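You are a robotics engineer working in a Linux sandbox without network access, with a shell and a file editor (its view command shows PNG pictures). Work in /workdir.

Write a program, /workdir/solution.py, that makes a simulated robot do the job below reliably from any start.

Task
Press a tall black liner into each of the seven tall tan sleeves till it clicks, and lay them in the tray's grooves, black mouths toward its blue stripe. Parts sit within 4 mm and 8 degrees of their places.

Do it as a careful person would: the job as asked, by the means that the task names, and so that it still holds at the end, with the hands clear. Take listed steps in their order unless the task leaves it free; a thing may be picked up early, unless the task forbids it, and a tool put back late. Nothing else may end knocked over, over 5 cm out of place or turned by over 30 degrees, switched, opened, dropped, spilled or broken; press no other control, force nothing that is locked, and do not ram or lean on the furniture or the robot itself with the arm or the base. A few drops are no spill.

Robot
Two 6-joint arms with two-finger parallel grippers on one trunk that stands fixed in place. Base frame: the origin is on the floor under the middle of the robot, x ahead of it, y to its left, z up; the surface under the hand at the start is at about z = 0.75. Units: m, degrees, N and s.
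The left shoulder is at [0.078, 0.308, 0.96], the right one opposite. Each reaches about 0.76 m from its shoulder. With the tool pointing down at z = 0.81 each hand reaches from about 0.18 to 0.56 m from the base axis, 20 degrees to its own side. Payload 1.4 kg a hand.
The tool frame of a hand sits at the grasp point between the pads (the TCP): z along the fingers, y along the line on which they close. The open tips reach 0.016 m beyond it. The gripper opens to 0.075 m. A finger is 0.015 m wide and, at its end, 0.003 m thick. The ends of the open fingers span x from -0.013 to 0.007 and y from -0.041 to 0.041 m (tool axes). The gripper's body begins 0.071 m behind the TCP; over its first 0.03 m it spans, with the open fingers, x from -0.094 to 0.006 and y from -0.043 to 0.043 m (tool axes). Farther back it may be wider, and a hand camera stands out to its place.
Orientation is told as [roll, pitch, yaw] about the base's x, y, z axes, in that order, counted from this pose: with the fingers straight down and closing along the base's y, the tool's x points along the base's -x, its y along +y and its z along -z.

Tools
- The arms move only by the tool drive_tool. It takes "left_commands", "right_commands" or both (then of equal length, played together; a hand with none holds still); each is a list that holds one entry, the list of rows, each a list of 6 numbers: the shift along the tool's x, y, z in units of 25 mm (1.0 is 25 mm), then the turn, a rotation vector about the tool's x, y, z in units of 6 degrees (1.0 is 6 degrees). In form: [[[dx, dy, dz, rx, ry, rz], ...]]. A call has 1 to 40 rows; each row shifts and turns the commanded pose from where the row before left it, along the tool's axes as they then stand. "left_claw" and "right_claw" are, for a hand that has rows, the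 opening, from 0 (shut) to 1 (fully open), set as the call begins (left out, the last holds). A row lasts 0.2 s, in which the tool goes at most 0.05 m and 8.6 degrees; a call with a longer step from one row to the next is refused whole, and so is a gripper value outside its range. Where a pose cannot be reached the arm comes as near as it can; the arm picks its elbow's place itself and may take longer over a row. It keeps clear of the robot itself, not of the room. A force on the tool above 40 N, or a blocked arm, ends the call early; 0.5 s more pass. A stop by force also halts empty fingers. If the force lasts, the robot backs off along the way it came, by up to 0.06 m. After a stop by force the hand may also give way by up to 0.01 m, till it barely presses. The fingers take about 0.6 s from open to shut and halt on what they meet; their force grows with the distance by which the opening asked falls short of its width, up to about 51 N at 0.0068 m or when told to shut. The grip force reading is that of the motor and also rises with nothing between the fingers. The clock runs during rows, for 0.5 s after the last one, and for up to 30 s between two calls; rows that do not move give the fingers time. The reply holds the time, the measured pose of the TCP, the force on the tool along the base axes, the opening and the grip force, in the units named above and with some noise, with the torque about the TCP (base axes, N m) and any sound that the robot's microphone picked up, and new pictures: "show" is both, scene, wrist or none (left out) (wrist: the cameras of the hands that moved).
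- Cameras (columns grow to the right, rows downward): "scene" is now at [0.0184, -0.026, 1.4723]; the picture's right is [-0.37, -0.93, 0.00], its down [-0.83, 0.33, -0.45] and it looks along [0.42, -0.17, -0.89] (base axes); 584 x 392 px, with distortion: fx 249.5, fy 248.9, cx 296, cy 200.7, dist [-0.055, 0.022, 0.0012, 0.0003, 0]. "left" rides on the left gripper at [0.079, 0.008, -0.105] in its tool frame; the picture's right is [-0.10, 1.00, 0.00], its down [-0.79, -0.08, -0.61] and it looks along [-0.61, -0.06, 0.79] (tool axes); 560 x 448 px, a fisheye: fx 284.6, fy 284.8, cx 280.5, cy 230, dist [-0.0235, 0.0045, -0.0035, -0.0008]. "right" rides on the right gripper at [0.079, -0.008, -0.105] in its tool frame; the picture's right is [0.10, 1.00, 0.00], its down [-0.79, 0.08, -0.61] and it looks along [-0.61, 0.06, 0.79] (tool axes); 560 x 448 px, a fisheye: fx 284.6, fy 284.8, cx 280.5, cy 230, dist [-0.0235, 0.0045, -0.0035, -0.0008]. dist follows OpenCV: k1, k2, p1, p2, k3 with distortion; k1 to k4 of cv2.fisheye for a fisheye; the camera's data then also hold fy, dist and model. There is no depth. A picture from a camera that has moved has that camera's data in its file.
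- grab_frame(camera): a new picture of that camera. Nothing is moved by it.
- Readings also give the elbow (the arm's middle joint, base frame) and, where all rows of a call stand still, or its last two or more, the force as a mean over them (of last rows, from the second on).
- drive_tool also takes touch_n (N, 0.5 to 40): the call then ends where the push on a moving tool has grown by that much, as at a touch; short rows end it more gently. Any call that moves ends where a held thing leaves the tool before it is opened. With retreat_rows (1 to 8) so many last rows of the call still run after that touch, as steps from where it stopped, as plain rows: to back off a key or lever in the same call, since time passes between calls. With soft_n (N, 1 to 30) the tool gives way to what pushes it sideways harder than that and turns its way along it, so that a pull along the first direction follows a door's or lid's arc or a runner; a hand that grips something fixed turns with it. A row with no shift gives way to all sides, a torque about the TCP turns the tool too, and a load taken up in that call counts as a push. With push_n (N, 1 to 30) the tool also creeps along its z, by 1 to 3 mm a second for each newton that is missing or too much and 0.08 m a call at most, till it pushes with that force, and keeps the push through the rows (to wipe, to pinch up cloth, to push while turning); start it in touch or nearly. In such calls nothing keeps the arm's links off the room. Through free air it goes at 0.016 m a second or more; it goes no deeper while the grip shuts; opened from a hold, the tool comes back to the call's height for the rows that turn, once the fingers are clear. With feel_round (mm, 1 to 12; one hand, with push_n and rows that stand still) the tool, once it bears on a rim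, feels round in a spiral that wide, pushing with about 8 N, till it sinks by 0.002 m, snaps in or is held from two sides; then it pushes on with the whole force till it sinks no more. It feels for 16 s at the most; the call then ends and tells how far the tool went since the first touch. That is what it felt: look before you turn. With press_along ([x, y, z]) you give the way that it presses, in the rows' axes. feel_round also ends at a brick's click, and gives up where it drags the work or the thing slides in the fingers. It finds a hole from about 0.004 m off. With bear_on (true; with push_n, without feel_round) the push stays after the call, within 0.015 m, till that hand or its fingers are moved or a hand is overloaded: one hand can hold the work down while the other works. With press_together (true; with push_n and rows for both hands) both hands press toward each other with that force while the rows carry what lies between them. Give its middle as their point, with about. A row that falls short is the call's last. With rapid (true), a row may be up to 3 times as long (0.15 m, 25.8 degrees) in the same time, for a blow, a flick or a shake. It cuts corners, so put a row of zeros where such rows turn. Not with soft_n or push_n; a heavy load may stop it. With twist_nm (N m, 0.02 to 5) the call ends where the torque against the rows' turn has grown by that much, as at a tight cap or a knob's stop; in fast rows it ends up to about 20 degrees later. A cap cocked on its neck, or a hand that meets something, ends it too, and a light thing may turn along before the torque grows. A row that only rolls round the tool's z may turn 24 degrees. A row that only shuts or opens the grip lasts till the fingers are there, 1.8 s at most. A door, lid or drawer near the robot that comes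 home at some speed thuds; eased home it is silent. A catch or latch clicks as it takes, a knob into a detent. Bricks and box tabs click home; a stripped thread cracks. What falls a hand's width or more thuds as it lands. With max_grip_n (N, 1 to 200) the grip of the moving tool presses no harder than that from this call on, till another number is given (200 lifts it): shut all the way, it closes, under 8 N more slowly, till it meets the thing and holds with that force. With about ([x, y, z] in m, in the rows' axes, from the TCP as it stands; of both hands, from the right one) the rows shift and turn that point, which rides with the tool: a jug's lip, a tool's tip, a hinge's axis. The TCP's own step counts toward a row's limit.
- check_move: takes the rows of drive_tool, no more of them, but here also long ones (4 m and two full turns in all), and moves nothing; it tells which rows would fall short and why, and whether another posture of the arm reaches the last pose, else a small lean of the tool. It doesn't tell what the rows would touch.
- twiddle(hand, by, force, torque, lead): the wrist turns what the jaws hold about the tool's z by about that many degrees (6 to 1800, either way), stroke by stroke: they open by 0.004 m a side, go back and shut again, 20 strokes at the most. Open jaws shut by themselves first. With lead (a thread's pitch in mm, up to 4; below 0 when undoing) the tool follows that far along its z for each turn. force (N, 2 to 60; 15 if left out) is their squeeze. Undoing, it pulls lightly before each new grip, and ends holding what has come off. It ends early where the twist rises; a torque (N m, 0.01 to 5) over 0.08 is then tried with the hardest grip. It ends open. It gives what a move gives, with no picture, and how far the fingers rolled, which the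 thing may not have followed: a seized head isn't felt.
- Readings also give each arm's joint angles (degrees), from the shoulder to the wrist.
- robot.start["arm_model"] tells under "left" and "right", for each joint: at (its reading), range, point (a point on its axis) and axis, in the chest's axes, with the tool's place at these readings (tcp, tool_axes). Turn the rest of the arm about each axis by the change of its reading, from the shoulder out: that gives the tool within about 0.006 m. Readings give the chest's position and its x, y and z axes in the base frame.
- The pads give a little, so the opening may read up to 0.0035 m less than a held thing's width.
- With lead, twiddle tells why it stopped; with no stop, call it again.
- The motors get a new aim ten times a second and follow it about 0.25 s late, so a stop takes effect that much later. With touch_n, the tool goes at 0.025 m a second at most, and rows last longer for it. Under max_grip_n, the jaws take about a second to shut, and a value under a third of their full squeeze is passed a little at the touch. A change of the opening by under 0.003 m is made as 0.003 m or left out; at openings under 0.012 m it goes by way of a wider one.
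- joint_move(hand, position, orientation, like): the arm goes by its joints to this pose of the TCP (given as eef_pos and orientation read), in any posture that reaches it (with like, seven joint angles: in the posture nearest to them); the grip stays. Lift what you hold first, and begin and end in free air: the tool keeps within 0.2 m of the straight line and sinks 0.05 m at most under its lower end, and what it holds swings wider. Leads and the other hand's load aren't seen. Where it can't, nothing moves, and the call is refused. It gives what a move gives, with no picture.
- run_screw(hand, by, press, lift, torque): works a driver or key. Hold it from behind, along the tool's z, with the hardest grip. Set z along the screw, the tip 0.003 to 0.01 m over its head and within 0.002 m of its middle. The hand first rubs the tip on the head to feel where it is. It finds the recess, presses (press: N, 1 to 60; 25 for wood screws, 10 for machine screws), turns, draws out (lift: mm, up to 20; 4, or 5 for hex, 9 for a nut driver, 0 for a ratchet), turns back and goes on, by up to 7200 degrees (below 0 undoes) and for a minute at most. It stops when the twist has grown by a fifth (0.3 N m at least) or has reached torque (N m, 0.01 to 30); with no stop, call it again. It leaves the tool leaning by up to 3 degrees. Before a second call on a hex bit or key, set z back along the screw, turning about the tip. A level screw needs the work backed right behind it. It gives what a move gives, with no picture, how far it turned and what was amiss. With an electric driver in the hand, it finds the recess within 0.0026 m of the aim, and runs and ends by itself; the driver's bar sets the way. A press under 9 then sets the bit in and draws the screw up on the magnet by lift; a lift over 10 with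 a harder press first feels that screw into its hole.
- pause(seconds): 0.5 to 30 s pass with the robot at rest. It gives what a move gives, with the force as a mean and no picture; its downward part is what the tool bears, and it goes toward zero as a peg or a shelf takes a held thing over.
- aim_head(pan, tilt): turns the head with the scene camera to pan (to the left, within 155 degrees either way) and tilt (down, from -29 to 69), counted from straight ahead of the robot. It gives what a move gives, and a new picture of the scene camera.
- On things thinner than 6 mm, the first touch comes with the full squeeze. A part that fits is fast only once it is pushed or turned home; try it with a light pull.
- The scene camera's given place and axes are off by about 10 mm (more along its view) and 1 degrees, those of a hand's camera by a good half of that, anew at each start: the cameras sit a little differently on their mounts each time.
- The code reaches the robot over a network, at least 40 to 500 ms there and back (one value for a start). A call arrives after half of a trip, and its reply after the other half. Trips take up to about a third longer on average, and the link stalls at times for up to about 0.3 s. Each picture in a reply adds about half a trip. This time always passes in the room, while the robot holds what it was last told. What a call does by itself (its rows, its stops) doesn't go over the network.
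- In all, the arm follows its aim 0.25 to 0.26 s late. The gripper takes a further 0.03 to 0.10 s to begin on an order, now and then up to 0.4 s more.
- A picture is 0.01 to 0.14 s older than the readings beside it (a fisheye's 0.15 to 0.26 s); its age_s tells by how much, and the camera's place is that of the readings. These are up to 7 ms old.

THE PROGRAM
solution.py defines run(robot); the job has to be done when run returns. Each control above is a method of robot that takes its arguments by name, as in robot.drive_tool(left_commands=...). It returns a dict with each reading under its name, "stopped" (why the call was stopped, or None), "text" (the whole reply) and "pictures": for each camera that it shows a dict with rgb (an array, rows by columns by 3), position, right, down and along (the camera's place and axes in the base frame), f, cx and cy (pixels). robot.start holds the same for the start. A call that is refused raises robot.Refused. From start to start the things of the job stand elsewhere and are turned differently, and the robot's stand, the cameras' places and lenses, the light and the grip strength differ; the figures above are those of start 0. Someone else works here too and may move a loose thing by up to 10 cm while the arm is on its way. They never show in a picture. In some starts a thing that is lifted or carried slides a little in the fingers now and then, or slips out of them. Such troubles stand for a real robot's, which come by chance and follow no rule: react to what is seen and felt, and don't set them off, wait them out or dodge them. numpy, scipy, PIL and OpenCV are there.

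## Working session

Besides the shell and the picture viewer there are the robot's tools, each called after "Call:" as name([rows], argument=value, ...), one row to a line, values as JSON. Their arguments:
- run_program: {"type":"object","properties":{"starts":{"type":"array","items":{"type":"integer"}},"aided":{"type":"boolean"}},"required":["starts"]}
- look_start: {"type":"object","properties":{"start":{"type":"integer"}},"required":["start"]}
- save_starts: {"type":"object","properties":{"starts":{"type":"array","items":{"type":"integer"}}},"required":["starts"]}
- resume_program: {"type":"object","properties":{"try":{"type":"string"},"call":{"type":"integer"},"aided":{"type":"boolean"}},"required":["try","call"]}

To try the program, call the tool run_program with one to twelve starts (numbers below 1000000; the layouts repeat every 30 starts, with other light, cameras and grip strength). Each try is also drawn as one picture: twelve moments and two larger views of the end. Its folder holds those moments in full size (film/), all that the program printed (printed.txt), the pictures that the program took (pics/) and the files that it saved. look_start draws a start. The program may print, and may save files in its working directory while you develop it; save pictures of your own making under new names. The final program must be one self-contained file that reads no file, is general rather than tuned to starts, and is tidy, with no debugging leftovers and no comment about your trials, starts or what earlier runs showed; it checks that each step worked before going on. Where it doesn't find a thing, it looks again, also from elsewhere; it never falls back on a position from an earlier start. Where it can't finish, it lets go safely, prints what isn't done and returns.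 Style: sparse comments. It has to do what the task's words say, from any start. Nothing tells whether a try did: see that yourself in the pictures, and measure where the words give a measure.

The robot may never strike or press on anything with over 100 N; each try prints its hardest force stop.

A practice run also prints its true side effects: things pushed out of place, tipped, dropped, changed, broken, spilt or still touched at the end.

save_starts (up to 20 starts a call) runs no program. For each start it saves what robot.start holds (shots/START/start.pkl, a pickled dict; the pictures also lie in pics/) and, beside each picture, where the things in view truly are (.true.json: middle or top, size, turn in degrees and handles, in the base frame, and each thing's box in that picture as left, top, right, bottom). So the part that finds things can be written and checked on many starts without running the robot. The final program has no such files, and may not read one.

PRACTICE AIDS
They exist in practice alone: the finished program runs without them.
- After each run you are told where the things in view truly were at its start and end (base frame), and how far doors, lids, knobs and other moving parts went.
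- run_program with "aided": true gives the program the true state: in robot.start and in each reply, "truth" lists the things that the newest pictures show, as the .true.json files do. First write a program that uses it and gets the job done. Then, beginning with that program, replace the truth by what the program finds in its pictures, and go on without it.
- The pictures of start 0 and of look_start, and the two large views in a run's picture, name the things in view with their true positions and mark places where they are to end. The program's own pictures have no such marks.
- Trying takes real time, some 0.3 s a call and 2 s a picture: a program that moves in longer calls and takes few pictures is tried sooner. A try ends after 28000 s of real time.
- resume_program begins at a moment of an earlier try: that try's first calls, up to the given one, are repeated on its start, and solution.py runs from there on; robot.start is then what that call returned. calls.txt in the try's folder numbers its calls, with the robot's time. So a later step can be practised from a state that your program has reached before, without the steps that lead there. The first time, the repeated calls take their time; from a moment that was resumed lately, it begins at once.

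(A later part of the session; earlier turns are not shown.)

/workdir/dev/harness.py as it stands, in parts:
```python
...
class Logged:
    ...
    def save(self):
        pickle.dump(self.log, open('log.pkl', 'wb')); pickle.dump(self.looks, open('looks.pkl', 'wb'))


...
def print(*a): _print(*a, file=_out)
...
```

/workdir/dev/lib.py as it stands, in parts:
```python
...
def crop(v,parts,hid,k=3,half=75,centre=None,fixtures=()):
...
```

Call:
run_program(starts=[12000,12002,12005,12007,12010,12012,12015,12017,12019,12022,12025,12027], aided=false)

```text
start 12000: the program ran to its end; ended at 1612 s after 728 calls; force stops 0; side effects: none; picture: runs/055_start12000/film.png
truly, at the start (base frame, m): striped grooved tray middle [0.238, -0.129, 0.756], turned -91.0 degrees; tall tan sleeve middle [0.503, 0.184, 0.783], turned -89.0 degrees; tall tan sleeve middle [0.507, 0.13, 0.783], turned -89.0 degrees; tall tan sleeve middle [0.503, 0.076, 0.783], turned -89.0 degrees; tall tan sleeve middle [0.507, 0.022, 0.783], turned -89.0 degrees; tall tan sleeve middle [0.429, 0.022, 0.783], turned -89.0 degrees; tall tan sleeve middle [0.431, 0.165, 0.766], turned -80.0 degrees; tall tan sleeve middle [0.432, 0.101, 0.766], turned -95.0 degrees; tall black liner middle [0.491, -0.065, 0.76], turned -79.0 degrees; tall black liner middle [0.34, -0.117, 0.761], turned -140.0 degrees; tall black liner middle [0.523, -0.35, 0.76], turned -53.0 degrees; tall black liner middle [0.59, -0.346, 0.761], turned -127.0 degrees; tall black liner middle [0.333, -0.219, 0.761], turned -95.0 degrees; tall black liner middle [0.522, -0.139, 0.761], turned -167.0 degrees; tall black liner middle [0.395, -0.449, 0.761], turned -4.0 degrees; liner rack middle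 [0.44, -0.275, 0.758], turned -90.0 degrees
truly, at the end (base frame, m): striped grooved tray middle [0.237, -0.132, 0.756], turned -91.0 degrees; tall tan sleeve middle [0.235, -0.22, 0.766], turned 89.0 degrees; tall tan sleeve middle [0.237, -0.176, 0.766], turned 89.0 degrees; tall tan sleeve middle [0.239, -0.045, 0.766], turned -91.0 degrees; tall tan sleeve middle [0.239, -0.001, 0.766], turned -91.0 degrees; tall tan sleeve middle [0.236, -0.132, 0.766], turned -91.0 degrees; tall tan sleeve middle [0.238, -0.088, 0.766], turned -91.0 degrees; tall tan sleeve middle [0.235, -0.264, 0.766], turned -91.0 degrees; tall black liner middle [0.232, -0.176, 0.766], turned 89.0 degrees; tall black liner middle [0.234, -0.045, 0.766], turned 89.0 degrees; tall black liner middle [0.23, -0.264, 0.766], turned 89.0 degrees; tall black liner middle [0.233, -0.088, 0.766], turned 89.0 degrees; tall black liner middle [0.234, -0.001, 0.766], turned -91.0 degrees; tall black liner middle [0.231, -0.22, 0.766], turned -91.0 degrees; tall black liner middle [0.232, -0.132, 0.766], turned 89.0 degrees; green hose plug middle [0.235, -0.524, 0.756], turned -178.0 degrees
the liner slid in the fingers
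the liner slid in the fingers
All 7 cases lie in their grooves.

start 12002: the program ran to its end; ended at 1674 s after 703 calls; force stops 0; side effects: none; picture: runs/055_start12002/film.png
truly, at the start (base frame, m): striped grooved tray middle [0.264, 0.067, 0.756], turned -95.0 degrees; tall tan sleeve middle [0.501, 0.286, 0.783], turned -90.0 degrees; tall tan sleeve middle [0.504, 0.232, 0.783], turned -90.0 degrees; tall tan sleeve middle [0.5, 0.178, 0.783], turned -90.0 degrees; tall tan sleeve middle [0.503, 0.124, 0.783], turned -90.0 degrees; tall tan sleeve middle [0.425, 0.125, 0.783], turned -90.0 degrees; tall tan sleeve middle [0.429, 0.268, 0.766], turned -81.0 degrees; tall tan sleeve middle [0.429, 0.204, 0.766], turned -96.0 degrees; tall black liner middle [0.375, -0.273, 0.761], turned -91.0 degrees; tall black liner middle [0.509, -0.02, 0.761], turned 120.0 degrees; tall black liner middle [0.317, -0.142, 0.761], turned 21.0 degrees; tall black liner middle [0.529, -0.145, 0.761], turned 85.0 degrees; tall black liner middle [0.304, -0.323, 0.761], turned -144.0 degrees; tall black liner middle [0.221, -0.286, 0.761], turned 133.0 degrees; tall black liner middle [0.244, -0.212, 0.761], turned 83.0 degrees; liner rack middle [0.44, -0.175, 0.758], turned -90.0 degrees
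truly, at the end (base frame, m): striped grooved tray middle [0.263, 0.067, 0.756], turned -95.0 degrees; tall tan sleeve middle [0.267, 0.11, 0.766], turned -95.0 degrees; tall tan sleeve middle [0.252, -0.065, 0.766], turned -95.0 degrees; tall tan sleeve middle [0.261, 0.022, 0.766], turned 85.0 degrees; tall tan sleeve middle [0.255, -0.021, 0.766], turned 85.0 degrees; tall tan sleeve middle [0.275, 0.198, 0.766], turned 85.0 degrees; tall tan sleeve middle [0.274, 0.154, 0.766], turned -95.0 degrees; tall tan sleeve middle [0.264, 0.067, 0.766], turned -95.0 degrees; tall black liner middle [0.269, 0.154, 0.766], turned 85.0 degrees; tall black liner middle [0.257, 0.023, 0.766], turned -95.0 degrees; tall black liner middle [0.248, -0.065, 0.766], turned 85.0 degrees; tall black liner middle [0.271, 0.199, 0.766], turned 85.0 degrees; tall black liner middle [0.251, -0.021, 0.766], turned -95.0 degrees; tall black liner middle [0.259, 0.067, 0.766], turned 85.0 degrees; tall black liner middle [0.262, 0.111, 0.766], turned -95.0 degrees; green hose plug middle [0.235, -0.424, 0.756], turned -178.0 degrees
the case slid in the fingers
All 7 cases lie in their grooves.

start 12005: the program ran to its end; ended at 1945 s after 698 calls; force stops 0; side effects: none; picture: runs/055_start12005/film.png
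truly, at the start (base frame, m): striped grooved tray middle [0.276, 0.02, 0.756], turned -89.0 degrees; tall tan sleeve middle [0.546, 0.293, 0.783], turned -92.0 degrees; tall tan sleeve middle [0.547, 0.239, 0.783], turned -92.0 degrees; tall tan sleeve middle [0.542, 0.132, 0.783], turned -92.0 degrees; tall tan sleeve middle [0.464, 0.135, 0.783], turned -92.0 degrees; tall tan sleeve middle [0.474, 0.279, 0.766], turned -83.0 degrees; tall tan sleeve middle [0.471, 0.214, 0.766], turned -98.0 degrees; tall black liner middle [0.403, -0.044, 0.761], turned 6.0 degrees; tall black liner middle [0.556, -0.085, 0.761], turned 69.0 degrees; tall black liner middle [0.513, 0.035, 0.761], turned -161.0 degrees; tall black liner middle [0.441, -0.317, 0.76], turned 80.0 degrees; tall black liner middle [0.401, -0.326, 0.76], turned -128.0 degrees; tall black liner middle [0.312, -0.247, 0.761], turned -18.0 degrees; tall black liner middle [0.491, -0.04, 0.761], turned 15.0 degrees; liner rack middle [0.44, -0.175, 0.758], turned -90.0 degrees; black hose plug middle [0.338, -0.424, 0.756], turned -178.0 degrees
truly, at the end (base frame, m): striped grooved tray middle [0.275, 0.022, 0.756], turned -89.0 degrees; tall tan sleeve middle [0.275, 0.066, 0.766], turned -89.0 degrees; tall tan sleeve middle [0.273, 0.11, 0.766], turned -89.0 degrees; tall tan sleeve middle [0.278, -0.11, 0.766], turned -88.0 degrees; tall tan sleeve middle [0.275, 0.022, 0.766], turned 91.0 degrees; tall tan sleeve middle [0.273, 0.154, 0.766], turned 91.0 degrees; tall tan sleeve middle [0.275, -0.022, 0.766], turned 90.0 degrees; tall tan sleeve middle [0.277, -0.067, 0.766], turned -89.0 degrees; tall black liner middle [0.269, 0.11, 0.766], turned 91.0 degrees; tall black liner middle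 [0.268, 0.154, 0.766], turned -89.0 degrees; tall black liner middle [0.271, -0.022, 0.766], turned 91.0 degrees; tall black liner middle [0.272, -0.067, 0.766], turned -89.0 degrees; tall black liner middle [0.271, 0.022, 0.766], turned 91.0 degrees; tall black liner middle [0.273, -0.11, 0.766], turned 91.0 degrees; tall black liner middle [0.27, 0.066, 0.766], turned 91.0 degrees; green hose plug middle [0.235, -0.424, 0.756], turned -178.0 degrees
the liner slid in the fingers
All 7 cases lie in their grooves.

start 12007: the program ran to its end; ended at 1807 s after 743 calls; force stops 0; side effects: none; picture: runs/055_start12007/film.png
truly, at the start (base frame, m): striped grooved tray middle [0.203, -0.029, 0.756], turned -83.0 degrees; tall tan sleeve middle [0.435, 0.263, 0.783], turned -88.0 degrees; tall tan sleeve middle [0.44, 0.21, 0.783], turned -88.0 degrees; tall tan sleeve middle [0.437, 0.155, 0.783], turned -88.0 degrees; tall tan sleeve middle [0.441, 0.102, 0.783], turned -88.0 degrees; tall tan sleeve middle [0.363, 0.1, 0.783], turned -88.0 degrees; tall tan sleeve middle [0.364, 0.244, 0.766], turned -79.0 degrees; tall tan sleeve middle [0.365, 0.18, 0.766], turned -94.0 degrees; tall black liner middle [0.297, -0.256, 0.761], turned -92.0 degrees; tall black liner middle [0.421, -0.019, 0.761], turned -100.0 degrees; tall black liner middle [0.312, -0.013, 0.761], turned -167.0 degrees; tall black liner middle [0.457, -0.099, 0.761], turned 96.0 degrees; tall black liner middle [0.488, -0.041, 0.761], turned -38.0 degrees; tall black liner middle [0.518, -0.124, 0.761], turned -156.0 degrees; tall black liner middle [0.434, -0.363, 0.761], turned -25.0 degrees; grey sleeve tray middle [0.391, 0.181, 0.758], turned -88.0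 degrees
truly, at the end (base frame, m): striped grooved tray middle [0.201, -0.027, 0.756], turned -83.0 degrees; tall tan sleeve middle [0.213, -0.114, 0.766], turned -83.0 degrees; tall tan sleeve middle [0.206, -0.071, 0.766], turned -83.0 degrees; tall tan sleeve middle [0.22, -0.157, 0.766], turned -83.0 degrees; tall tan sleeve middle [0.191, 0.061, 0.766], turned -83.0 degrees; tall tan sleeve middle [0.201, -0.026, 0.766], turned 97.0 degrees; tall tan sleeve middle [0.187, 0.105, 0.766], turned -83.0 degrees; tall tan sleeve middle [0.197, 0.018, 0.766], turned -83.0 degrees; tall black liner middle [0.202, -0.071, 0.766], turned 97.0 degrees; tall black liner middle [0.192, 0.017, 0.766], turned -83.0 degrees; tall black liner middle [0.215, -0.157, 0.766], turned 97.0 degrees; tall black liner middle [0.183, 0.104, 0.766], turned 97.0 degrees; tall black liner middle [0.208, -0.115, 0.766], turned 97.0 degrees; tall black liner middle [0.187, 0.061, 0.766], turned 98.0 degrees; tall black liner middle [0.196, -0.027, 0.766], turned 97.0 degrees; black hose plug middle [0.288, -0.424, 0.756], turned -178.0 degrees
the case slid in the fingers
the case slid in the fingers
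the case slid in the fingers
the case slid in the fingers
the liner slid in the fingers
the liner slid in the fingers
the case slid in the fingers
All 7 cases lie in their grooves.

start 12010: the program ran to its end; ended at 1660 s after 675 calls; force stops 0; side effects: none; picture: runs/055_start12010/film.png
truly, at the start (base frame, m): striped grooved tray middle [0.341, 0.05, 0.756], turned -85.0 degrees; tall tan sleeve middle [0.566, 0.245, 0.783], turned -83.0 degrees; tall tan sleeve middle [0.576, 0.191, 0.783], turned -83.0 degrees; tall tan sleeve middle [0.578, 0.137, 0.783], turned -83.0 degrees; tall tan sleeve middle [0.588, 0.084, 0.783], turned -83.0 degrees; tall tan sleeve middle [0.51, 0.076, 0.783], turned -83.0 degrees; tall tan sleeve middle [0.497, 0.219, 0.766], turned -74.0 degrees; tall tan sleeve middle [0.505, 0.155, 0.766], turned -89.0 degrees; tall black liner middle [0.656, -0.095, 0.761], turned -79.0 degrees; tall black liner middle [0.441, -0.228, 0.761], turned 132.0 degrees; tall black liner middle [0.554, -0.381, 0.761], turned -13.0 degrees; tall black liner middle [0.625, -0.016, 0.761], turned 36.0 degrees; tall black liner middle [0.639, -0.181, 0.761], turned 63.0 degrees; tall black liner middle [0.649, -0.294, 0.761], turned -101.0 degrees; tall black liner middle [0.418, -0.334, 0.761], turned -132.0 degrees; green hose plug middle [0.335, -0.474, 0.756], turned -178.0 degrees
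truly, at the end (base frame, m): striped grooved tray middle [0.342, 0.054, 0.756], turned -86.0 degrees; tall tan sleeve middle [0.349, -0.033, 0.766], turned -86.0 degrees; tall tan sleeve middle [0.333, 0.186, 0.766], turned -86.0 degrees; tall tan sleeve middle [0.335, 0.142, 0.766], turned 94.0 degrees; tall tan sleeve middle [0.338, 0.099, 0.766], turned 94.0 degrees; tall tan sleeve middle [0.353, -0.078, 0.766], turned 94.0 degrees; tall tan sleeve middle [0.341, 0.055, 0.766], turned -85.0 degrees; tall tan sleeve middle [0.346, 0.01, 0.766], turned -86.0 degrees; tall black liner middle [0.337, 0.054, 0.766], turned 95.0 degrees; tall black liner middle [0.341, 0.01, 0.766], turned 94.0 degrees; tall black liner middle [0.348, -0.078, 0.766], turned -86.0 degrees; tall black liner middle [0.345, -0.033, 0.766], turned -86.0 degrees; green hose plug middle [0.335, -0.474, 0.756], turned -178.0 degrees; black hose plug middle [0.438, -0.474, 0.756], turned -178.0 degrees; yellow hose plug middle [0.528, -0.509, 0.756], turned -178.0 degrees; blue hose plug middle [0.482, -0.629, 0.756], turned -178.0 degrees
the case slid in the fingers
the liner did not stay where it was put; looking again
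All 7 cases lie in their grooves.

start 12012: the program ran to its end; ended at 1403 s after 591 calls; force stops 0; side effects: none; picture: runs/055_start12012/film.png
truly, at the start (base frame, m): striped grooved tray middle [0.34, -0.086, 0.756], turned -92.0 degrees; tall tan sleeve middle [0.586, 0.168, 0.783], turned -95.0 degrees; tall tan sleeve middle [0.584, 0.114, 0.783], turned -95.0 degrees; tall tan sleeve middle [0.576, 0.06, 0.783], turned -95.0 degrees; tall tan sleeve middle [0.574, 0.006, 0.783], turned -95.0 degrees; tall tan sleeve middle [0.497, 0.014, 0.783], turned -95.0 degrees; tall tan sleeve middle [0.513, 0.156, 0.766], turned -86.0 degrees; tall tan sleeve middle [0.507, 0.092, 0.766], turned -101.0 degrees; tall black liner middle [0.583, -0.221, 0.761], turned -158.0 degrees; tall black liner middle [0.458, -0.143, 0.761], turned 16.0 degrees; tall black liner middle [0.601, -0.373, 0.761], turned -43.0 degrees; tall black liner middle [0.312, -0.349, 0.761], turned 174.0 degrees; tall black liner middle [0.332, -0.294, 0.761], turned 149.0 degrees; tall black liner middle [0.535, -0.128, 0.76], turned 45.0 degrees; tall black liner middle [0.241, -0.073, 0.761], turned 64.0 degrees; liner rack middle [0.49, -0.275, 0.758], turned -90.0 degrees
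truly, at the end (base frame, m): striped grooved tray middle [0.341, -0.084, 0.756], turned -92.0 degrees; tall tan sleeve middle [0.338, -0.172, 0.766], turned 88.0 degrees; tall tan sleeve middle [0.336, -0.217, 0.766], turned 88.0 degrees; tall tan sleeve middle [0.345, 0.004, 0.766], turned 82.0 degrees; tall tan sleeve middle [0.341, -0.084, 0.766], turned -92.0 degrees; tall tan sleeve middle [0.347, 0.048, 0.766], turned 88.0 degrees; tall tan sleeve middle [0.341, -0.129, 0.766], turned 88.0 degrees; tall tan sleeve middle [0.343, -0.04, 0.766], turned -98.0 degrees; tall black liner middle [0.331, -0.217, 0.766], turned 88.0 degrees; tall black liner middle [0.333, -0.172, 0.766], turned 88.0 degrees; tall black liner middle [0.342, 0.048, 0.766], turned -92.0 degrees; tall black liner middle [0.339, -0.04, 0.766], turned -92.0 degrees; tall black liner middle [0.336, -0.084, 0.766], turned 88.0 degrees; tall black liner middle [0.341, 0.004, 0.766], turned -92.0 degrees; tall black liner middle [0.336, -0.129, 0.766], turned 88.0 degrees; green hose plug middle [0.285, -0.524, 0.756], turned -178.0 degrees
All 7 cases lie in their grooves.

start 12015: the program ran to its end; ended at 1547 s after 697 calls; force stops 0; side effects: none; picture: runs/055_start12015/film.png
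truly, at the start (base frame, m): striped grooved tray middle [0.288, -0.086, 0.756], turned -101.0 degrees; tall tan sleeve middle [0.58, 0.231, 0.783], turned -97.0 degrees; tall tan sleeve middle [0.577, 0.177, 0.783], turned -97.0 degrees; tall tan sleeve middle [0.567, 0.124, 0.783], turned -97.0 degrees; tall tan sleeve middle [0.563, 0.07, 0.783], turned -97.0 degrees; tall tan sleeve middle [0.486, 0.08, 0.783], turned -97.0 degrees; tall tan sleeve middle [0.507, 0.222, 0.766], turned -88.0 degrees; tall tan sleeve middle [0.499, 0.158, 0.766], turned -103.0 degrees; tall black liner middle [0.604, -0.009, 0.761], turned 20.0 degrees; tall black liner middle [0.543, -0.032, 0.761], turned 87.0 degrees; tall black liner middle [0.5, -0.1, 0.761], turned 173.0 degrees; tall black liner middle [0.415, -0.124, 0.761], turned -137.0 degrees; tall black liner middle [0.408, -0.048, 0.761], turned 154.0 degrees; tall black liner middle [0.544, -0.394, 0.761], turned 116.0 degrees; tall black liner middle [0.613, -0.225, 0.761], turned -77.0 degrees; grey sleeve tray middle [0.525, 0.156, 0.758], turned -97.0 degrees
truly, at the end (base frame, m): striped grooved tray middle [0.289, -0.085, 0.756], turned -101.0 degrees; tall tan sleeve middle [0.305, 0.002, 0.766], turned 79.0 degrees; tall tan sleeve middle [0.298, -0.042, 0.766], turned -101.0 degrees; tall tan sleeve middle [0.264, -0.215, 0.766], turned 79.0 degrees; tall tan sleeve middle [0.279, -0.129, 0.766], turned 79.0 degrees; tall tan sleeve middle [0.314, 0.044, 0.766], turned 79.0 degrees; tall tan sleeve middle [0.288, -0.085, 0.766], turned -101.0 degrees; tall tan sleeve middle [0.272, -0.171, 0.766], turned 79.0 degrees; tall black liner middle [0.275, -0.128, 0.766], turned 79.0 degrees; tall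 black liner middle [0.309, 0.045, 0.766], turned -101.0 degrees; tall black liner middle [0.267, -0.17, 0.766], turned -101.0 degrees; tall black liner middle [0.284, -0.084, 0.766], turned -101.0 degrees; tall black liner middle [0.293, -0.041, 0.766], turned 79.0 degrees; tall black liner middle [0.259, -0.214, 0.766], turned -101.0 degrees; tall black liner middle [0.301, 0.002, 0.766], turned 79.0 degrees; green hose plug middle [0.285, -0.474, 0.756], turned -178.0 degrees
the liner slid in the fingers
All 7 cases lie in their grooves.

start 12017: the program ran to its end; ended at 1654 s after 602 calls; force stops 0; side effects: none; picture: runs/055_start12017/film.png
truly, at the start (base frame, m): striped grooved tray middle [0.291, 0.025, 0.756], turned 88.0 degrees; tall tan sleeve middle [0.506, 0.295, 0.783], turned -89.0 degrees; tall tan sleeve middle [0.51, 0.241, 0.783], turned -89.0 degrees; tall tan sleeve middle [0.506, 0.187, 0.783], turned -89.0 degrees; tall tan sleeve middle [0.51, 0.133, 0.783], turned -89.0 degrees; tall tan sleeve middle [0.432, 0.133, 0.783], turned -89.0 degrees; tall tan sleeve middle [0.435, 0.276, 0.766], turned -80.0 degrees; tall tan sleeve middle [0.435, 0.212, 0.766], turned -95.0 degrees; tall black liner middle [0.481, 0.009, 0.761], turned -109.0 degrees; tall black liner middle [0.376, -0.027, 0.761], turned -92.0 degrees; tall black liner middle [0.396, 0.063, 0.76], turned -29.0 degrees; tall black liner middle [0.554, -0.259, 0.761], turned 172.0 degrees; tall black liner middle [0.329, -0.307, 0.761], turned -13.0 degrees; tall black liner middle [0.554, -0.038, 0.761], turned -146.0 degrees; tall black liner middle [0.209, -0.058, 0.76], turned -84.0 degrees; grey sleeve tray middle [0.461, 0.213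, 0.758], turned -89.0 degrees
truly, at the end (base frame, m): striped grooved tray middle [0.29, 0.022, 0.756], turned 88.0 degrees; tall tan sleeve middle [0.292, 0.11, 0.766], turned 88.0 degrees; tall tan sleeve middle [0.284, -0.11, 0.766], turned -92.0 degrees; tall tan sleeve middle [0.285, -0.066, 0.766], turned -92.0 degrees; tall tan sleeve middle [0.292, 0.066, 0.766], turned -92.0 degrees; tall tan sleeve middle [0.296, 0.154, 0.766], turned -92.0 degrees; tall tan sleeve middle [0.29, 0.022, 0.766], turned -92.0 degrees; tall tan sleeve middle [0.289, -0.022, 0.766], turned 88.0 degrees; tall black liner middle [0.289, -0.11, 0.766], turned 88.0 degrees; tall black liner middle [0.297, 0.109, 0.766], turned -92.0 degrees; tall black liner middle [0.294, 0.022, 0.766], turned 88.0 degrees; tall black liner middle [0.296, 0.066, 0.766], turned -92.0 degrees; tall black liner middle [0.301, 0.153, 0.766], turned -92.0 degrees; tall black liner middle [0.293, -0.023, 0.766], turned 88.0 degrees; tall black liner middle [0.29, -0.067, 0.766], turned 88.0 degrees; green hose plug middle [0.235, -0.424, 0.756], turned -178.0 degrees
the liner slid in the fingers
the liner could not be set down flat; looking again
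All 7 cases lie in their grooves.

start 12019: the program ran to its end; ended at 1595 s after 685 calls; force stops 0; side effects: none; picture: runs/055_start12019/film.png
truly, at the start (base frame, m): striped grooved tray middle [0.358, 0.086, 0.756], turned -89.0 degrees; tall tan sleeve middle [0.594, 0.238, 0.783], turned -88.0 degrees; tall tan sleeve middle [0.599, 0.184, 0.783], turned -88.0 degrees; tall tan sleeve middle [0.597, 0.13, 0.783], turned -88.0 degrees; tall tan sleeve middle [0.602, 0.076, 0.783], turned -88.0 degrees; tall tan sleeve middle [0.524, 0.074, 0.783], turned -88.0 degrees; tall tan sleeve middle [0.523, 0.217, 0.766], turned -79.0 degrees; tall tan sleeve middle [0.525, 0.153, 0.766], turned -94.0 degrees; tall black liner middle [0.657, -0.155, 0.761], turned 103.0 degrees; tall black liner middle [0.443, -0.256, 0.761], turned -113.0 degrees; tall black liner middle [0.452, -0.058, 0.761], turned -65.0 degrees; tall black liner middle [0.648, -0.364, 0.761], turned 177.0 degrees; tall black liner middle [0.383, -0.26, 0.761], turned -98.0 degrees; tall black liner middle [0.683, -0.246, 0.761], turned -116.0 degrees; tall black liner middle [0.347, -0.162, 0.761], turned -107.0 degrees; green hose plug middle [0.335, -0.474, 0.756], turned -178.0 degrees
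truly, at the end (base frame, m): striped grooved tray middle [0.358, 0.085, 0.756], turned -89.0 degrees; tall tan sleeve middle [0.359, -0.047, 0.766], turned -89.0 degrees; tall tan sleeve middle [0.358, 0.041, 0.766], turned -89.0 degrees; tall tan sleeve middle [0.359, 0.085, 0.766], turned 91.0 degrees; tall tan sleeve middle [0.357, 0.129, 0.766], turned 91.0 degrees; tall tan sleeve middle [0.356, 0.173, 0.766], turned 91.0 degrees; tall tan sleeve middle [0.357, 0.217, 0.766], turned -89.0 degrees; tall tan sleeve middle [0.36, -0.003, 0.766], turned -89.0 degrees; tall black liner middle [0.352, 0.217, 0.766], turned -89.0 degrees; tall black liner middle [0.355, 0.085, 0.766], turned -89.0 degrees; tall black liner middle [0.351, 0.173, 0.766], turned 91.0 degrees; tall black liner middle [0.352, 0.129, 0.766], turned -89.0 degrees; tall black liner middle [0.354, 0.041, 0.766], turned 91.0 degrees; tall black liner middle [0.356, -0.003, 0.766], turned 91.0 degrees; tall black liner middle [0.355, -0.047, 0.766], turned 91.0 degrees; green hose plug middle [0.335, -0.474, 0.756], turned -178.0 degrees
the sleeve slid in the fingers
the sleeve slid in the fingers
the sleeve slid in the fingers
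the liner slid in the fingers
All 7 cases lie in their grooves.

start 12022: the program ran to its end; ended at 1645 s after 697 calls; force stops 0; side effects: none; picture: runs/055_start12022/film.png
truly, at the start (base frame, m): striped grooved tray middle [0.283, 0.049, 0.756], turned -81.0 degrees; tall tan sleeve middle [0.52, 0.279, 0.783], turned -79.0 degrees; tall tan sleeve middle [0.533, 0.227, 0.783], turned -79.0 degrees; tall tan sleeve middle [0.539, 0.173, 0.783], turned -79.0 degrees; tall tan sleeve middle [0.552, 0.121, 0.783], turned -79.0 degrees; tall tan sleeve middle [0.475, 0.107, 0.783], turned -79.0 degrees; tall tan sleeve middle [0.453, 0.249, 0.766], turned -70.0 degrees; tall tan sleeve middle [0.464, 0.186, 0.766], turned -85.0 degrees; tall black liner middle [0.514, -0.217, 0.76], turned 18.0 degrees; tall black liner middle [0.461, -0.035, 0.761], turned -20.0 degrees; tall black liner middle [0.575, -0.171, 0.761], turned -16.0 degrees; tall black liner middle [0.562, 0.002, 0.761], turned -101.0 degrees; tall black liner middle [0.456, -0.38, 0.761], turned 29.0 degrees; tall black liner middle [0.555, -0.07, 0.761], turned -10.0 degrees; tall black liner middle [0.408, -0.054, 0.761], turned -21.0 degrees; green hose plug middle [0.285, -0.424, 0.756], turned -178.0 degrees
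truly, at the end (base frame, m): striped grooved tray middle [0.281, 0.051, 0.756], turned -81.0 degrees; tall tan sleeve middle [0.295, -0.036, 0.766], turned -81.0 degrees; tall tan sleeve middle [0.261, 0.182, 0.766], turned -81.0 degrees; tall tan sleeve middle [0.274, 0.095, 0.766], turned -81.0 degrees; tall tan sleeve middle [0.282, 0.052, 0.766], turned 99.0 degrees; tall tan sleeve middle [0.302, -0.079, 0.766], turned 99.0 degrees; tall tan sleeve middle [0.289, 0.009, 0.766], turned 99.0 degrees; tall tan sleeve middle [0.269, 0.139, 0.766], turned -82.0 degrees; tall black liner middle [0.264, 0.138, 0.766], turned 99.0 degrees; tall black liner middle [0.284, 0.008, 0.766], turned -81.0 degrees; tall black liner middle [0.297, -0.079, 0.766], turned 99.0 degrees; tall black liner middle [0.277, 0.051, 0.766], turned 99.0 degrees; tall black liner middle [0.257, 0.182, 0.766], turned 99.0 degrees; tall black liner middle [0.291, -0.037, 0.766], turned 99.0 degrees; tall black liner middle [0.269, 0.095, 0.766], turned 99.0 degrees; green hose plug middle [0.285, -0.424, 0.756], turned -178.0 degrees
the liner slid in the fingers
the liner did not stay where it was put; looking again
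All 7 cases lie in their grooves.

start 12025: the program ran to its end; ended at 1621 s after 693 calls; force stops 0; side effects: none; picture: runs/055_start12025/film.png
truly, at the start (base frame, m): striped grooved tray middle [0.285, 0.141, 0.756], turned -91.0 degrees; tall tan sleeve middle [0.527, 0.323, 0.783], turned -99.0 degrees; tall tan sleeve middle [0.522, 0.27, 0.783], turned -99.0 degrees; tall tan sleeve middle [0.509, 0.217, 0.783], turned -99.0 degrees; tall tan sleeve middle [0.504, 0.163, 0.783], turned -99.0 degrees; tall tan sleeve middle [0.427, 0.177, 0.783], turned -99.0 degrees; tall tan sleeve middle [0.454, 0.318, 0.766], turned -90.0 degrees; tall tan sleeve middle [0.443, 0.254, 0.766], turned -105.0 degrees; tall black liner middle [0.583, 0.042, 0.761], turned 125.0 degrees; tall black liner middle [0.349, -0.07, 0.761], turned 16.0 degrees; tall black liner middle [0.292, -0.201, 0.761], turned -119.0 degrees; tall black liner middle [0.419, -0.137, 0.761], turned -87.0 degrees; tall black liner middle [0.444, -0.313, 0.761], turned -95.0 degrees; tall black liner middle [0.595, -0.125, 0.761], turned -78.0 degrees; tall black liner middle [0.527, 0.014, 0.761], turned 81.0 degrees; grey sleeve tray middle [0.469, 0.251, 0.758], turned -99.0 degrees
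truly, at the end (base frame, m): striped grooved tray middle [0.284, 0.139, 0.756], turned -91.0 degrees; tall tan sleeve middle [0.285, 0.184, 0.766], turned 89.0 degrees; tall tan sleeve middle [0.287, 0.139, 0.766], turned 89.0 degrees; tall tan sleeve middle [0.282, 0.051, 0.766], turned 89.0 degrees; tall tan sleeve middle [0.281, 0.008, 0.766], turned 89.0 degrees; tall tan sleeve middle [0.288, 0.271, 0.766], turned 87.0 degrees; tall tan sleeve middle [0.285, 0.227, 0.766], turned -91.0 degrees; tall tan sleeve middle [0.284, 0.095, 0.766], turned -91.0 degrees; tall black liner middle [0.277, 0.008, 0.766], turned -91.0 degrees; green hose plug middle [0.285, -0.374, 0.756], turned -178.0 degrees; black hose plug middle [0.388, -0.374, 0.756], turned -178.0 degrees; yellow hose plug middle [0.478, -0.409, 0.756], turned -178.0 degrees; blue hose plug middle [0.432, -0.529, 0.756], turned -178.0 degrees; grey sleeve tray middle [0.469, 0.251, 0.758], turned -99.0 degrees
All 7 cases lie in their grooves.

start 12027: the program ran to its end; ended at 1260 s after 575 calls; force stops 0; side effects: none; picture: runs/055_start12027/film.png
truly, at the start (base frame, m): striped grooved tray middle [0.223, -0.099, 0.756], turned 85.0 degrees; tall tan sleeve middle [0.456, 0.244, 0.783], turned -86.0 degrees; tall tan sleeve middle [0.463, 0.191, 0.783], turned -86.0 degrees; tall tan sleeve middle [0.463, 0.137, 0.783], turned -86.0 degrees; tall tan sleeve middle [0.47, 0.083, 0.783], turned -86.0 degrees; tall tan sleeve middle [0.392, 0.078, 0.783], turned -86.0 degrees; tall tan sleeve middle [0.386, 0.222, 0.766], turned -77.0 degrees; tall tan sleeve middle [0.39, 0.157, 0.766], turned -92.0 degrees; tall black liner middle [0.525, -0.214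, 0.761], turned 42.0 degrees; tall black liner middle [0.488, -0.069, 0.761], turned -50.0 degrees; tall black liner middle [0.204, -0.361, 0.761], turned -90.0 degrees; tall black liner middle [0.496, -0.293, 0.761], turned 31.0 degrees; tall black liner middle [0.287, -0.352, 0.761], turned 156.0 degrees; tall black liner middle [0.326, -0.013, 0.761], turned -100.0 degrees; tall black liner middle [0.317, -0.14, 0.761], turned -91.0 degrees; liner rack middle [0.39, -0.225, 0.758], turned -90.0 degrees
truly, at the end (base frame, m): striped grooved tray middle [0.223, -0.097, 0.756], turned 85.0 degrees; tall tan sleeve middle [0.214, -0.185, 0.766], turned 85.0 degrees; tall tan sleeve middle [0.227, -0.053, 0.766], turned 85.0 degrees; tall tan sleeve middle [0.235, 0.034, 0.766], turned 85.0 degrees; tall tan sleeve middle [0.23, -0.01, 0.766], turned -95.0 degrees; tall tan sleeve middle [0.211, -0.229, 0.766], turned -95.0 degrees; tall tan sleeve middle [0.22, -0.14, 0.766], turned 85.0 degrees; tall tan sleeve middle [0.222, -0.097, 0.766], turned 85.0 degrees; tall black liner middle [0.219, -0.185, 0.766], turned -95.0 degrees; tall black liner middle [0.215, -0.229, 0.766], turned -95.0 degrees; tall black liner middle [0.227, -0.097, 0.766], turned -95.0 degrees; tall black liner middle [0.232, -0.054, 0.766], turned 85.0 degrees; tall black liner middle [0.235, -0.01, 0.766], turned -95.0 degrees; tall black liner middle [0.24, 0.034, 0.766], turned -95.0 degrees; tall black liner middle [0.225, -0.141, 0.766], turned -95.0 degrees; black hose plug middle [0.288, -0.474, 0.756], turned -178.0 degrees
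All 7 cases lie in their grooves.
```

```bash
cd /workdir && cp solution.py /tmp/solution_055.py && cd dev && cat ends.py && OMP_NUM_THREADS=1 python ends.py 055; ls ../runs/055_start12012 ../runs/055_start12012/film
```

```text
import sys,glob,numpy as np,cv2
from PIL import Image, ImageDraw
ds=sorted(glob.glob(f'/workdir/runs/{sys.argv[1]}_*'))
im=Image.new('RGB',(4*420,((len(ds)+3)//4)*300))
for k,d in enumerate(ds):
    best=None
    for f in sorted(glob.glob(d+'/pics/*.png'))[-6:]:
        a=np.array(Image.open(f).convert('RGB')).astype(int)
        m=((a[...,0]>a[...,2]+60)&(a[...,0]>a[...,1]+30)).astype(np.uint8)
        n,lab,st,c=cv2.connectedComponentsWithStats(cv2.morphologyEx(m,cv2.MORPH_OPEN,np.ones((5,5),np.uint8)))
        big=[i for i in range(1,n) if st[i,4]>150 and c[i,1]<260]
        if len(big)>=5:
            big=sorted(big,key=lambda i:-st[i,4])[:7]; s=min(st[i,4] for i in big)*(len(big)==7 or 0.1)
            if best is None or s>best[0]: best=s,f,c[big]
    _,f,c=best; lo,hi=c.min(0)-45,c.max(0)+45; mid=(lo+hi)/2; w=max(hi[0]-lo[0],(hi[1]-lo[1])*1.4)
    s=Image.open(f).crop((int(mid[0]-w/2),int(mid[1]-w/2.8),int(mid[0]+w/2),int(mid[1]+w/2.8))).resize((420,300),Image.LANCZOS)
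    ImageDraw.Draw(s).text((4,4),d[-4:],fill='red'); im.paste(s,(420*(k%4),300*(k//4)))
im.save('/workdir/view/a.png')
../runs/055_start12012:
calls.txt
film
film.png
pics
printed.txt
solution.py

../runs/055_start12012/film:
00_0s.png
01_51s.png
02_101s.png
03_160s.png
04_230s.png
05_338s.png
06_432s.png
07_607s.png
08_837s.png
09_1031s.png
10_1215s.png
11_1403s.png
```

View /workdir/view/a.png

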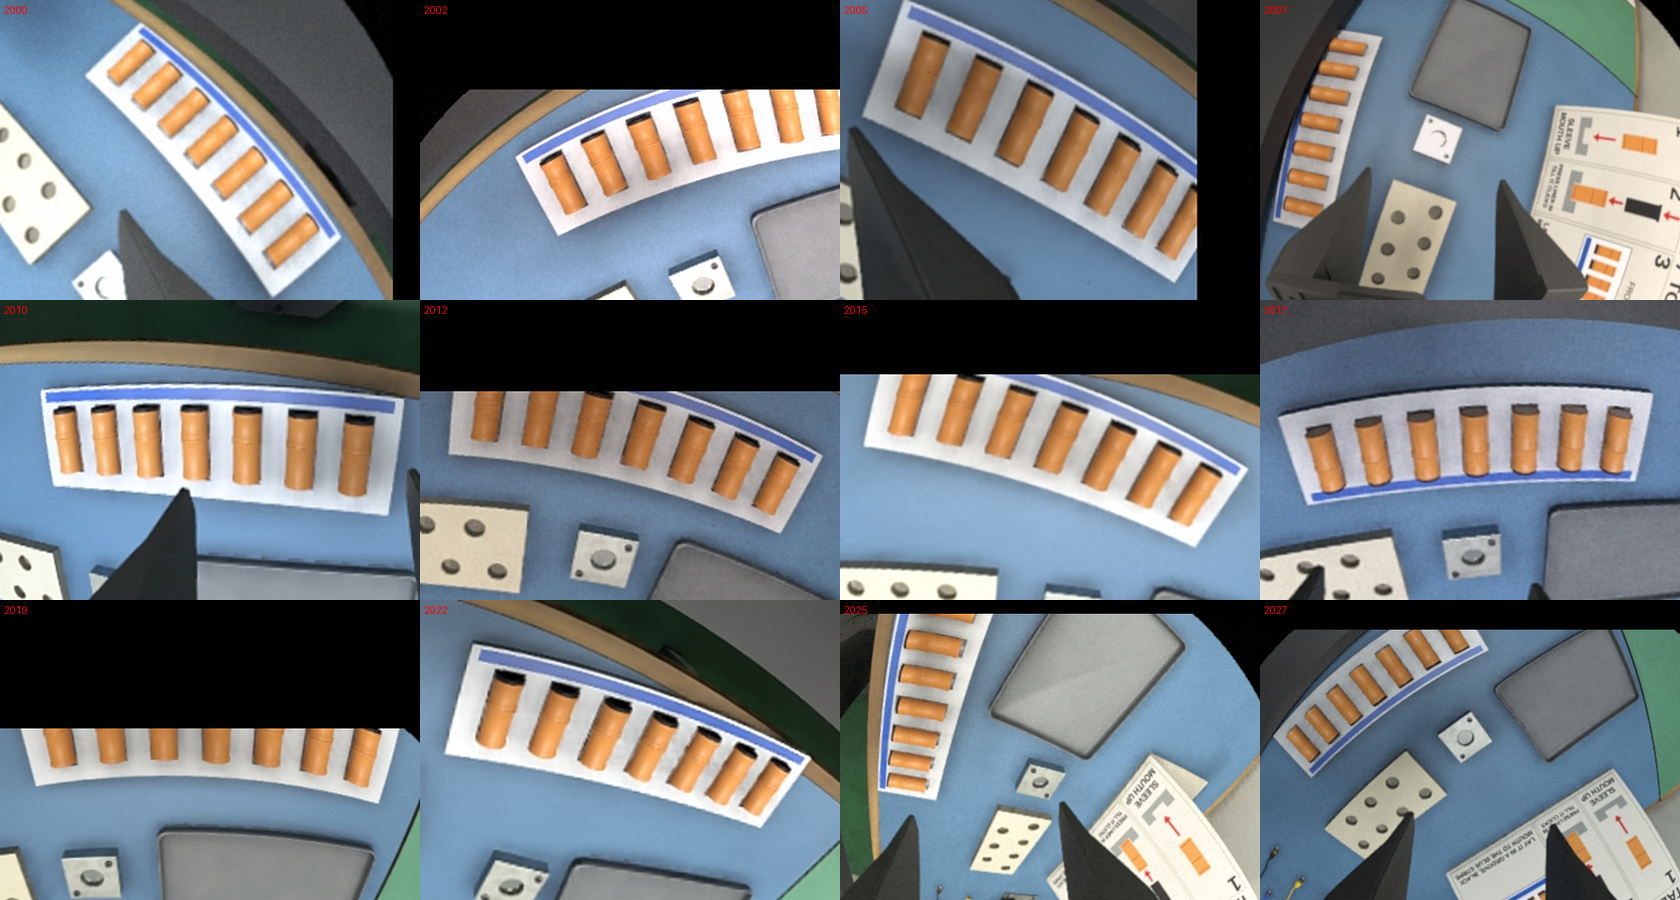

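```bash
cd /workdir && python - <<'E'
from PIL import Image, ImageDraw
im=Image.open('runs/055_start12017/film.png'); print(im.size)
out=Image.new('RGB',(1600,1200))
for k,s in enumerate((12017,12019,12025,12027)):
    im=Image.open(f'runs/055_start{s}/film.png').convert('RGB'); w,h=im.size
    f=Image.open(sorted(__import__('glob').glob(f'runs/055_start{s}/film/*.png'))[-1]).convert('RGB'); print(f.size)
    f=f.resize((800,int(800*f.size[1]/f.size[0])),Image.LANCZOS); ImageDraw.Draw(f).text((4,4),str(s),fill='red')
    out.paste(f,(800*(k%2),600*(k//2)))
out.save('view/b.png')
E
ls runs/055_start12017/pics | tail -20
```

```text
(1280, 1000)
(640, 400)
(640, 400)
(640, 400)
(640, 400)
640_right.json
640_right.png
641_right.json
641_right.png
642_right.json
642_right.png
648_right.json
648_right.png
651_right.json
651_right.png
652_right.json
652_right.png
653_right.json
653_right.png
655_left.json
655_left.png
656_left.json
656_left.png
657_left.json
657_left.png
```

View /workdir/runs/055_start12017/film.png

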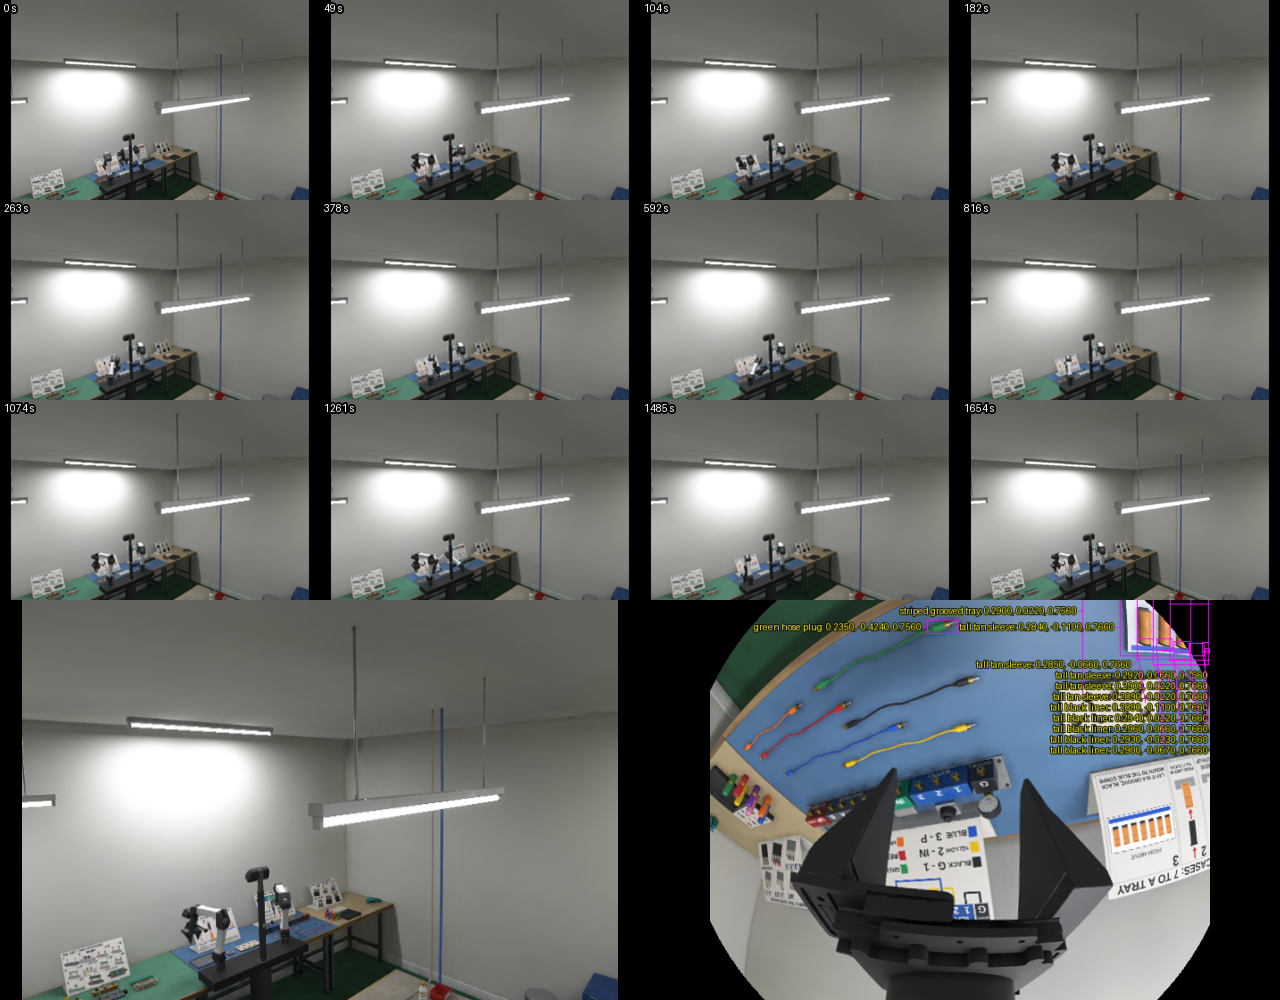

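```bash
cd /workdir && cat > dev/ends2.py <<'E'
import sys,glob,numpy as np,cv2
from PIL import Image, ImageDraw
run=sys.argv[1]; starts=sys.argv[2:]
im=Image.new('RGB',(3*540,len(starts)*300))
for r,s in enumerate(starts):
    d=glob.glob(f'/workdir/runs/{run}_start{s}')[0]; c=[]
    for f in sorted(glob.glob(d+'/pics/*.png'))[-7:]:
        a=np.array(Image.open(f).convert('RGB')).astype(int)
        m=((a[...,0]>a[...,2]+60)&(a[...,0]>a[...,1]+30)).astype(np.uint8)
        n,lab,st,cc=cv2.connectedComponentsWithStats(cv2.morphologyEx(m,cv2.MORPH_OPEN,np.ones((5,5),np.uint8)))
        big=[i for i in range(1,n) if 150<st[i,4]<2500 and cc[i,1]<260]
        if len(big)>=3:
            big=sorted(big,key=lambda i:-st[i,4])[:7]; c.append((sum(st[i,4] for i in big),f,cc[big]))
    for k,(_,f,cc) in enumerate(sorted(c,key=lambda t:-t[0])[:3]):
        lo,hi=cc.min(0)-35,cc.max(0)+35; mid=(lo+hi)/2; w=max(hi[0]-lo[0],(hi[1]-lo[1])*1.8)
        p=Image.open(f).crop((int(mid[0]-w/2),int(mid[1]-w/3.6),int(mid[0]+w/2),int(mid[1]+w/3.6))).resize((540,300),Image.LANCZOS)
        ImageDraw.Draw(p).text((4,4),s+' '+f[-13:],fill='red'); im.paste(p,(540*k,300*r))
im.save('/workdir/view/a.png')
E
OMP_NUM_THREADS=1 python dev/ends2.py 055 12017 12019 12025 12027; grep -c . runs/055_start12025/calls.txt; for s in runs/055_*; do echo $s $(grep -c snap $s/calls.txt); done; sed -n 1,5p runs/055_start12025/calls.txt | cut -c1-200
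```

```text
693
runs/055_start12000 0
runs/055_start12002 0
runs/055_start12005 0
runs/055_start12007 0
runs/055_start12010 0
runs/055_start12012 0
runs/055_start12015 0
runs/055_start12017 0
runs/055_start12019 0
runs/055_start12022 0
runs/055_start12025 0
runs/055_start12027 0
1 2.8 s drive_tool
2 4.8 s drive_tool
3 10.0 s drive_tool
4 16.5 s drive_tool
5 25.5 s drive_tool
```

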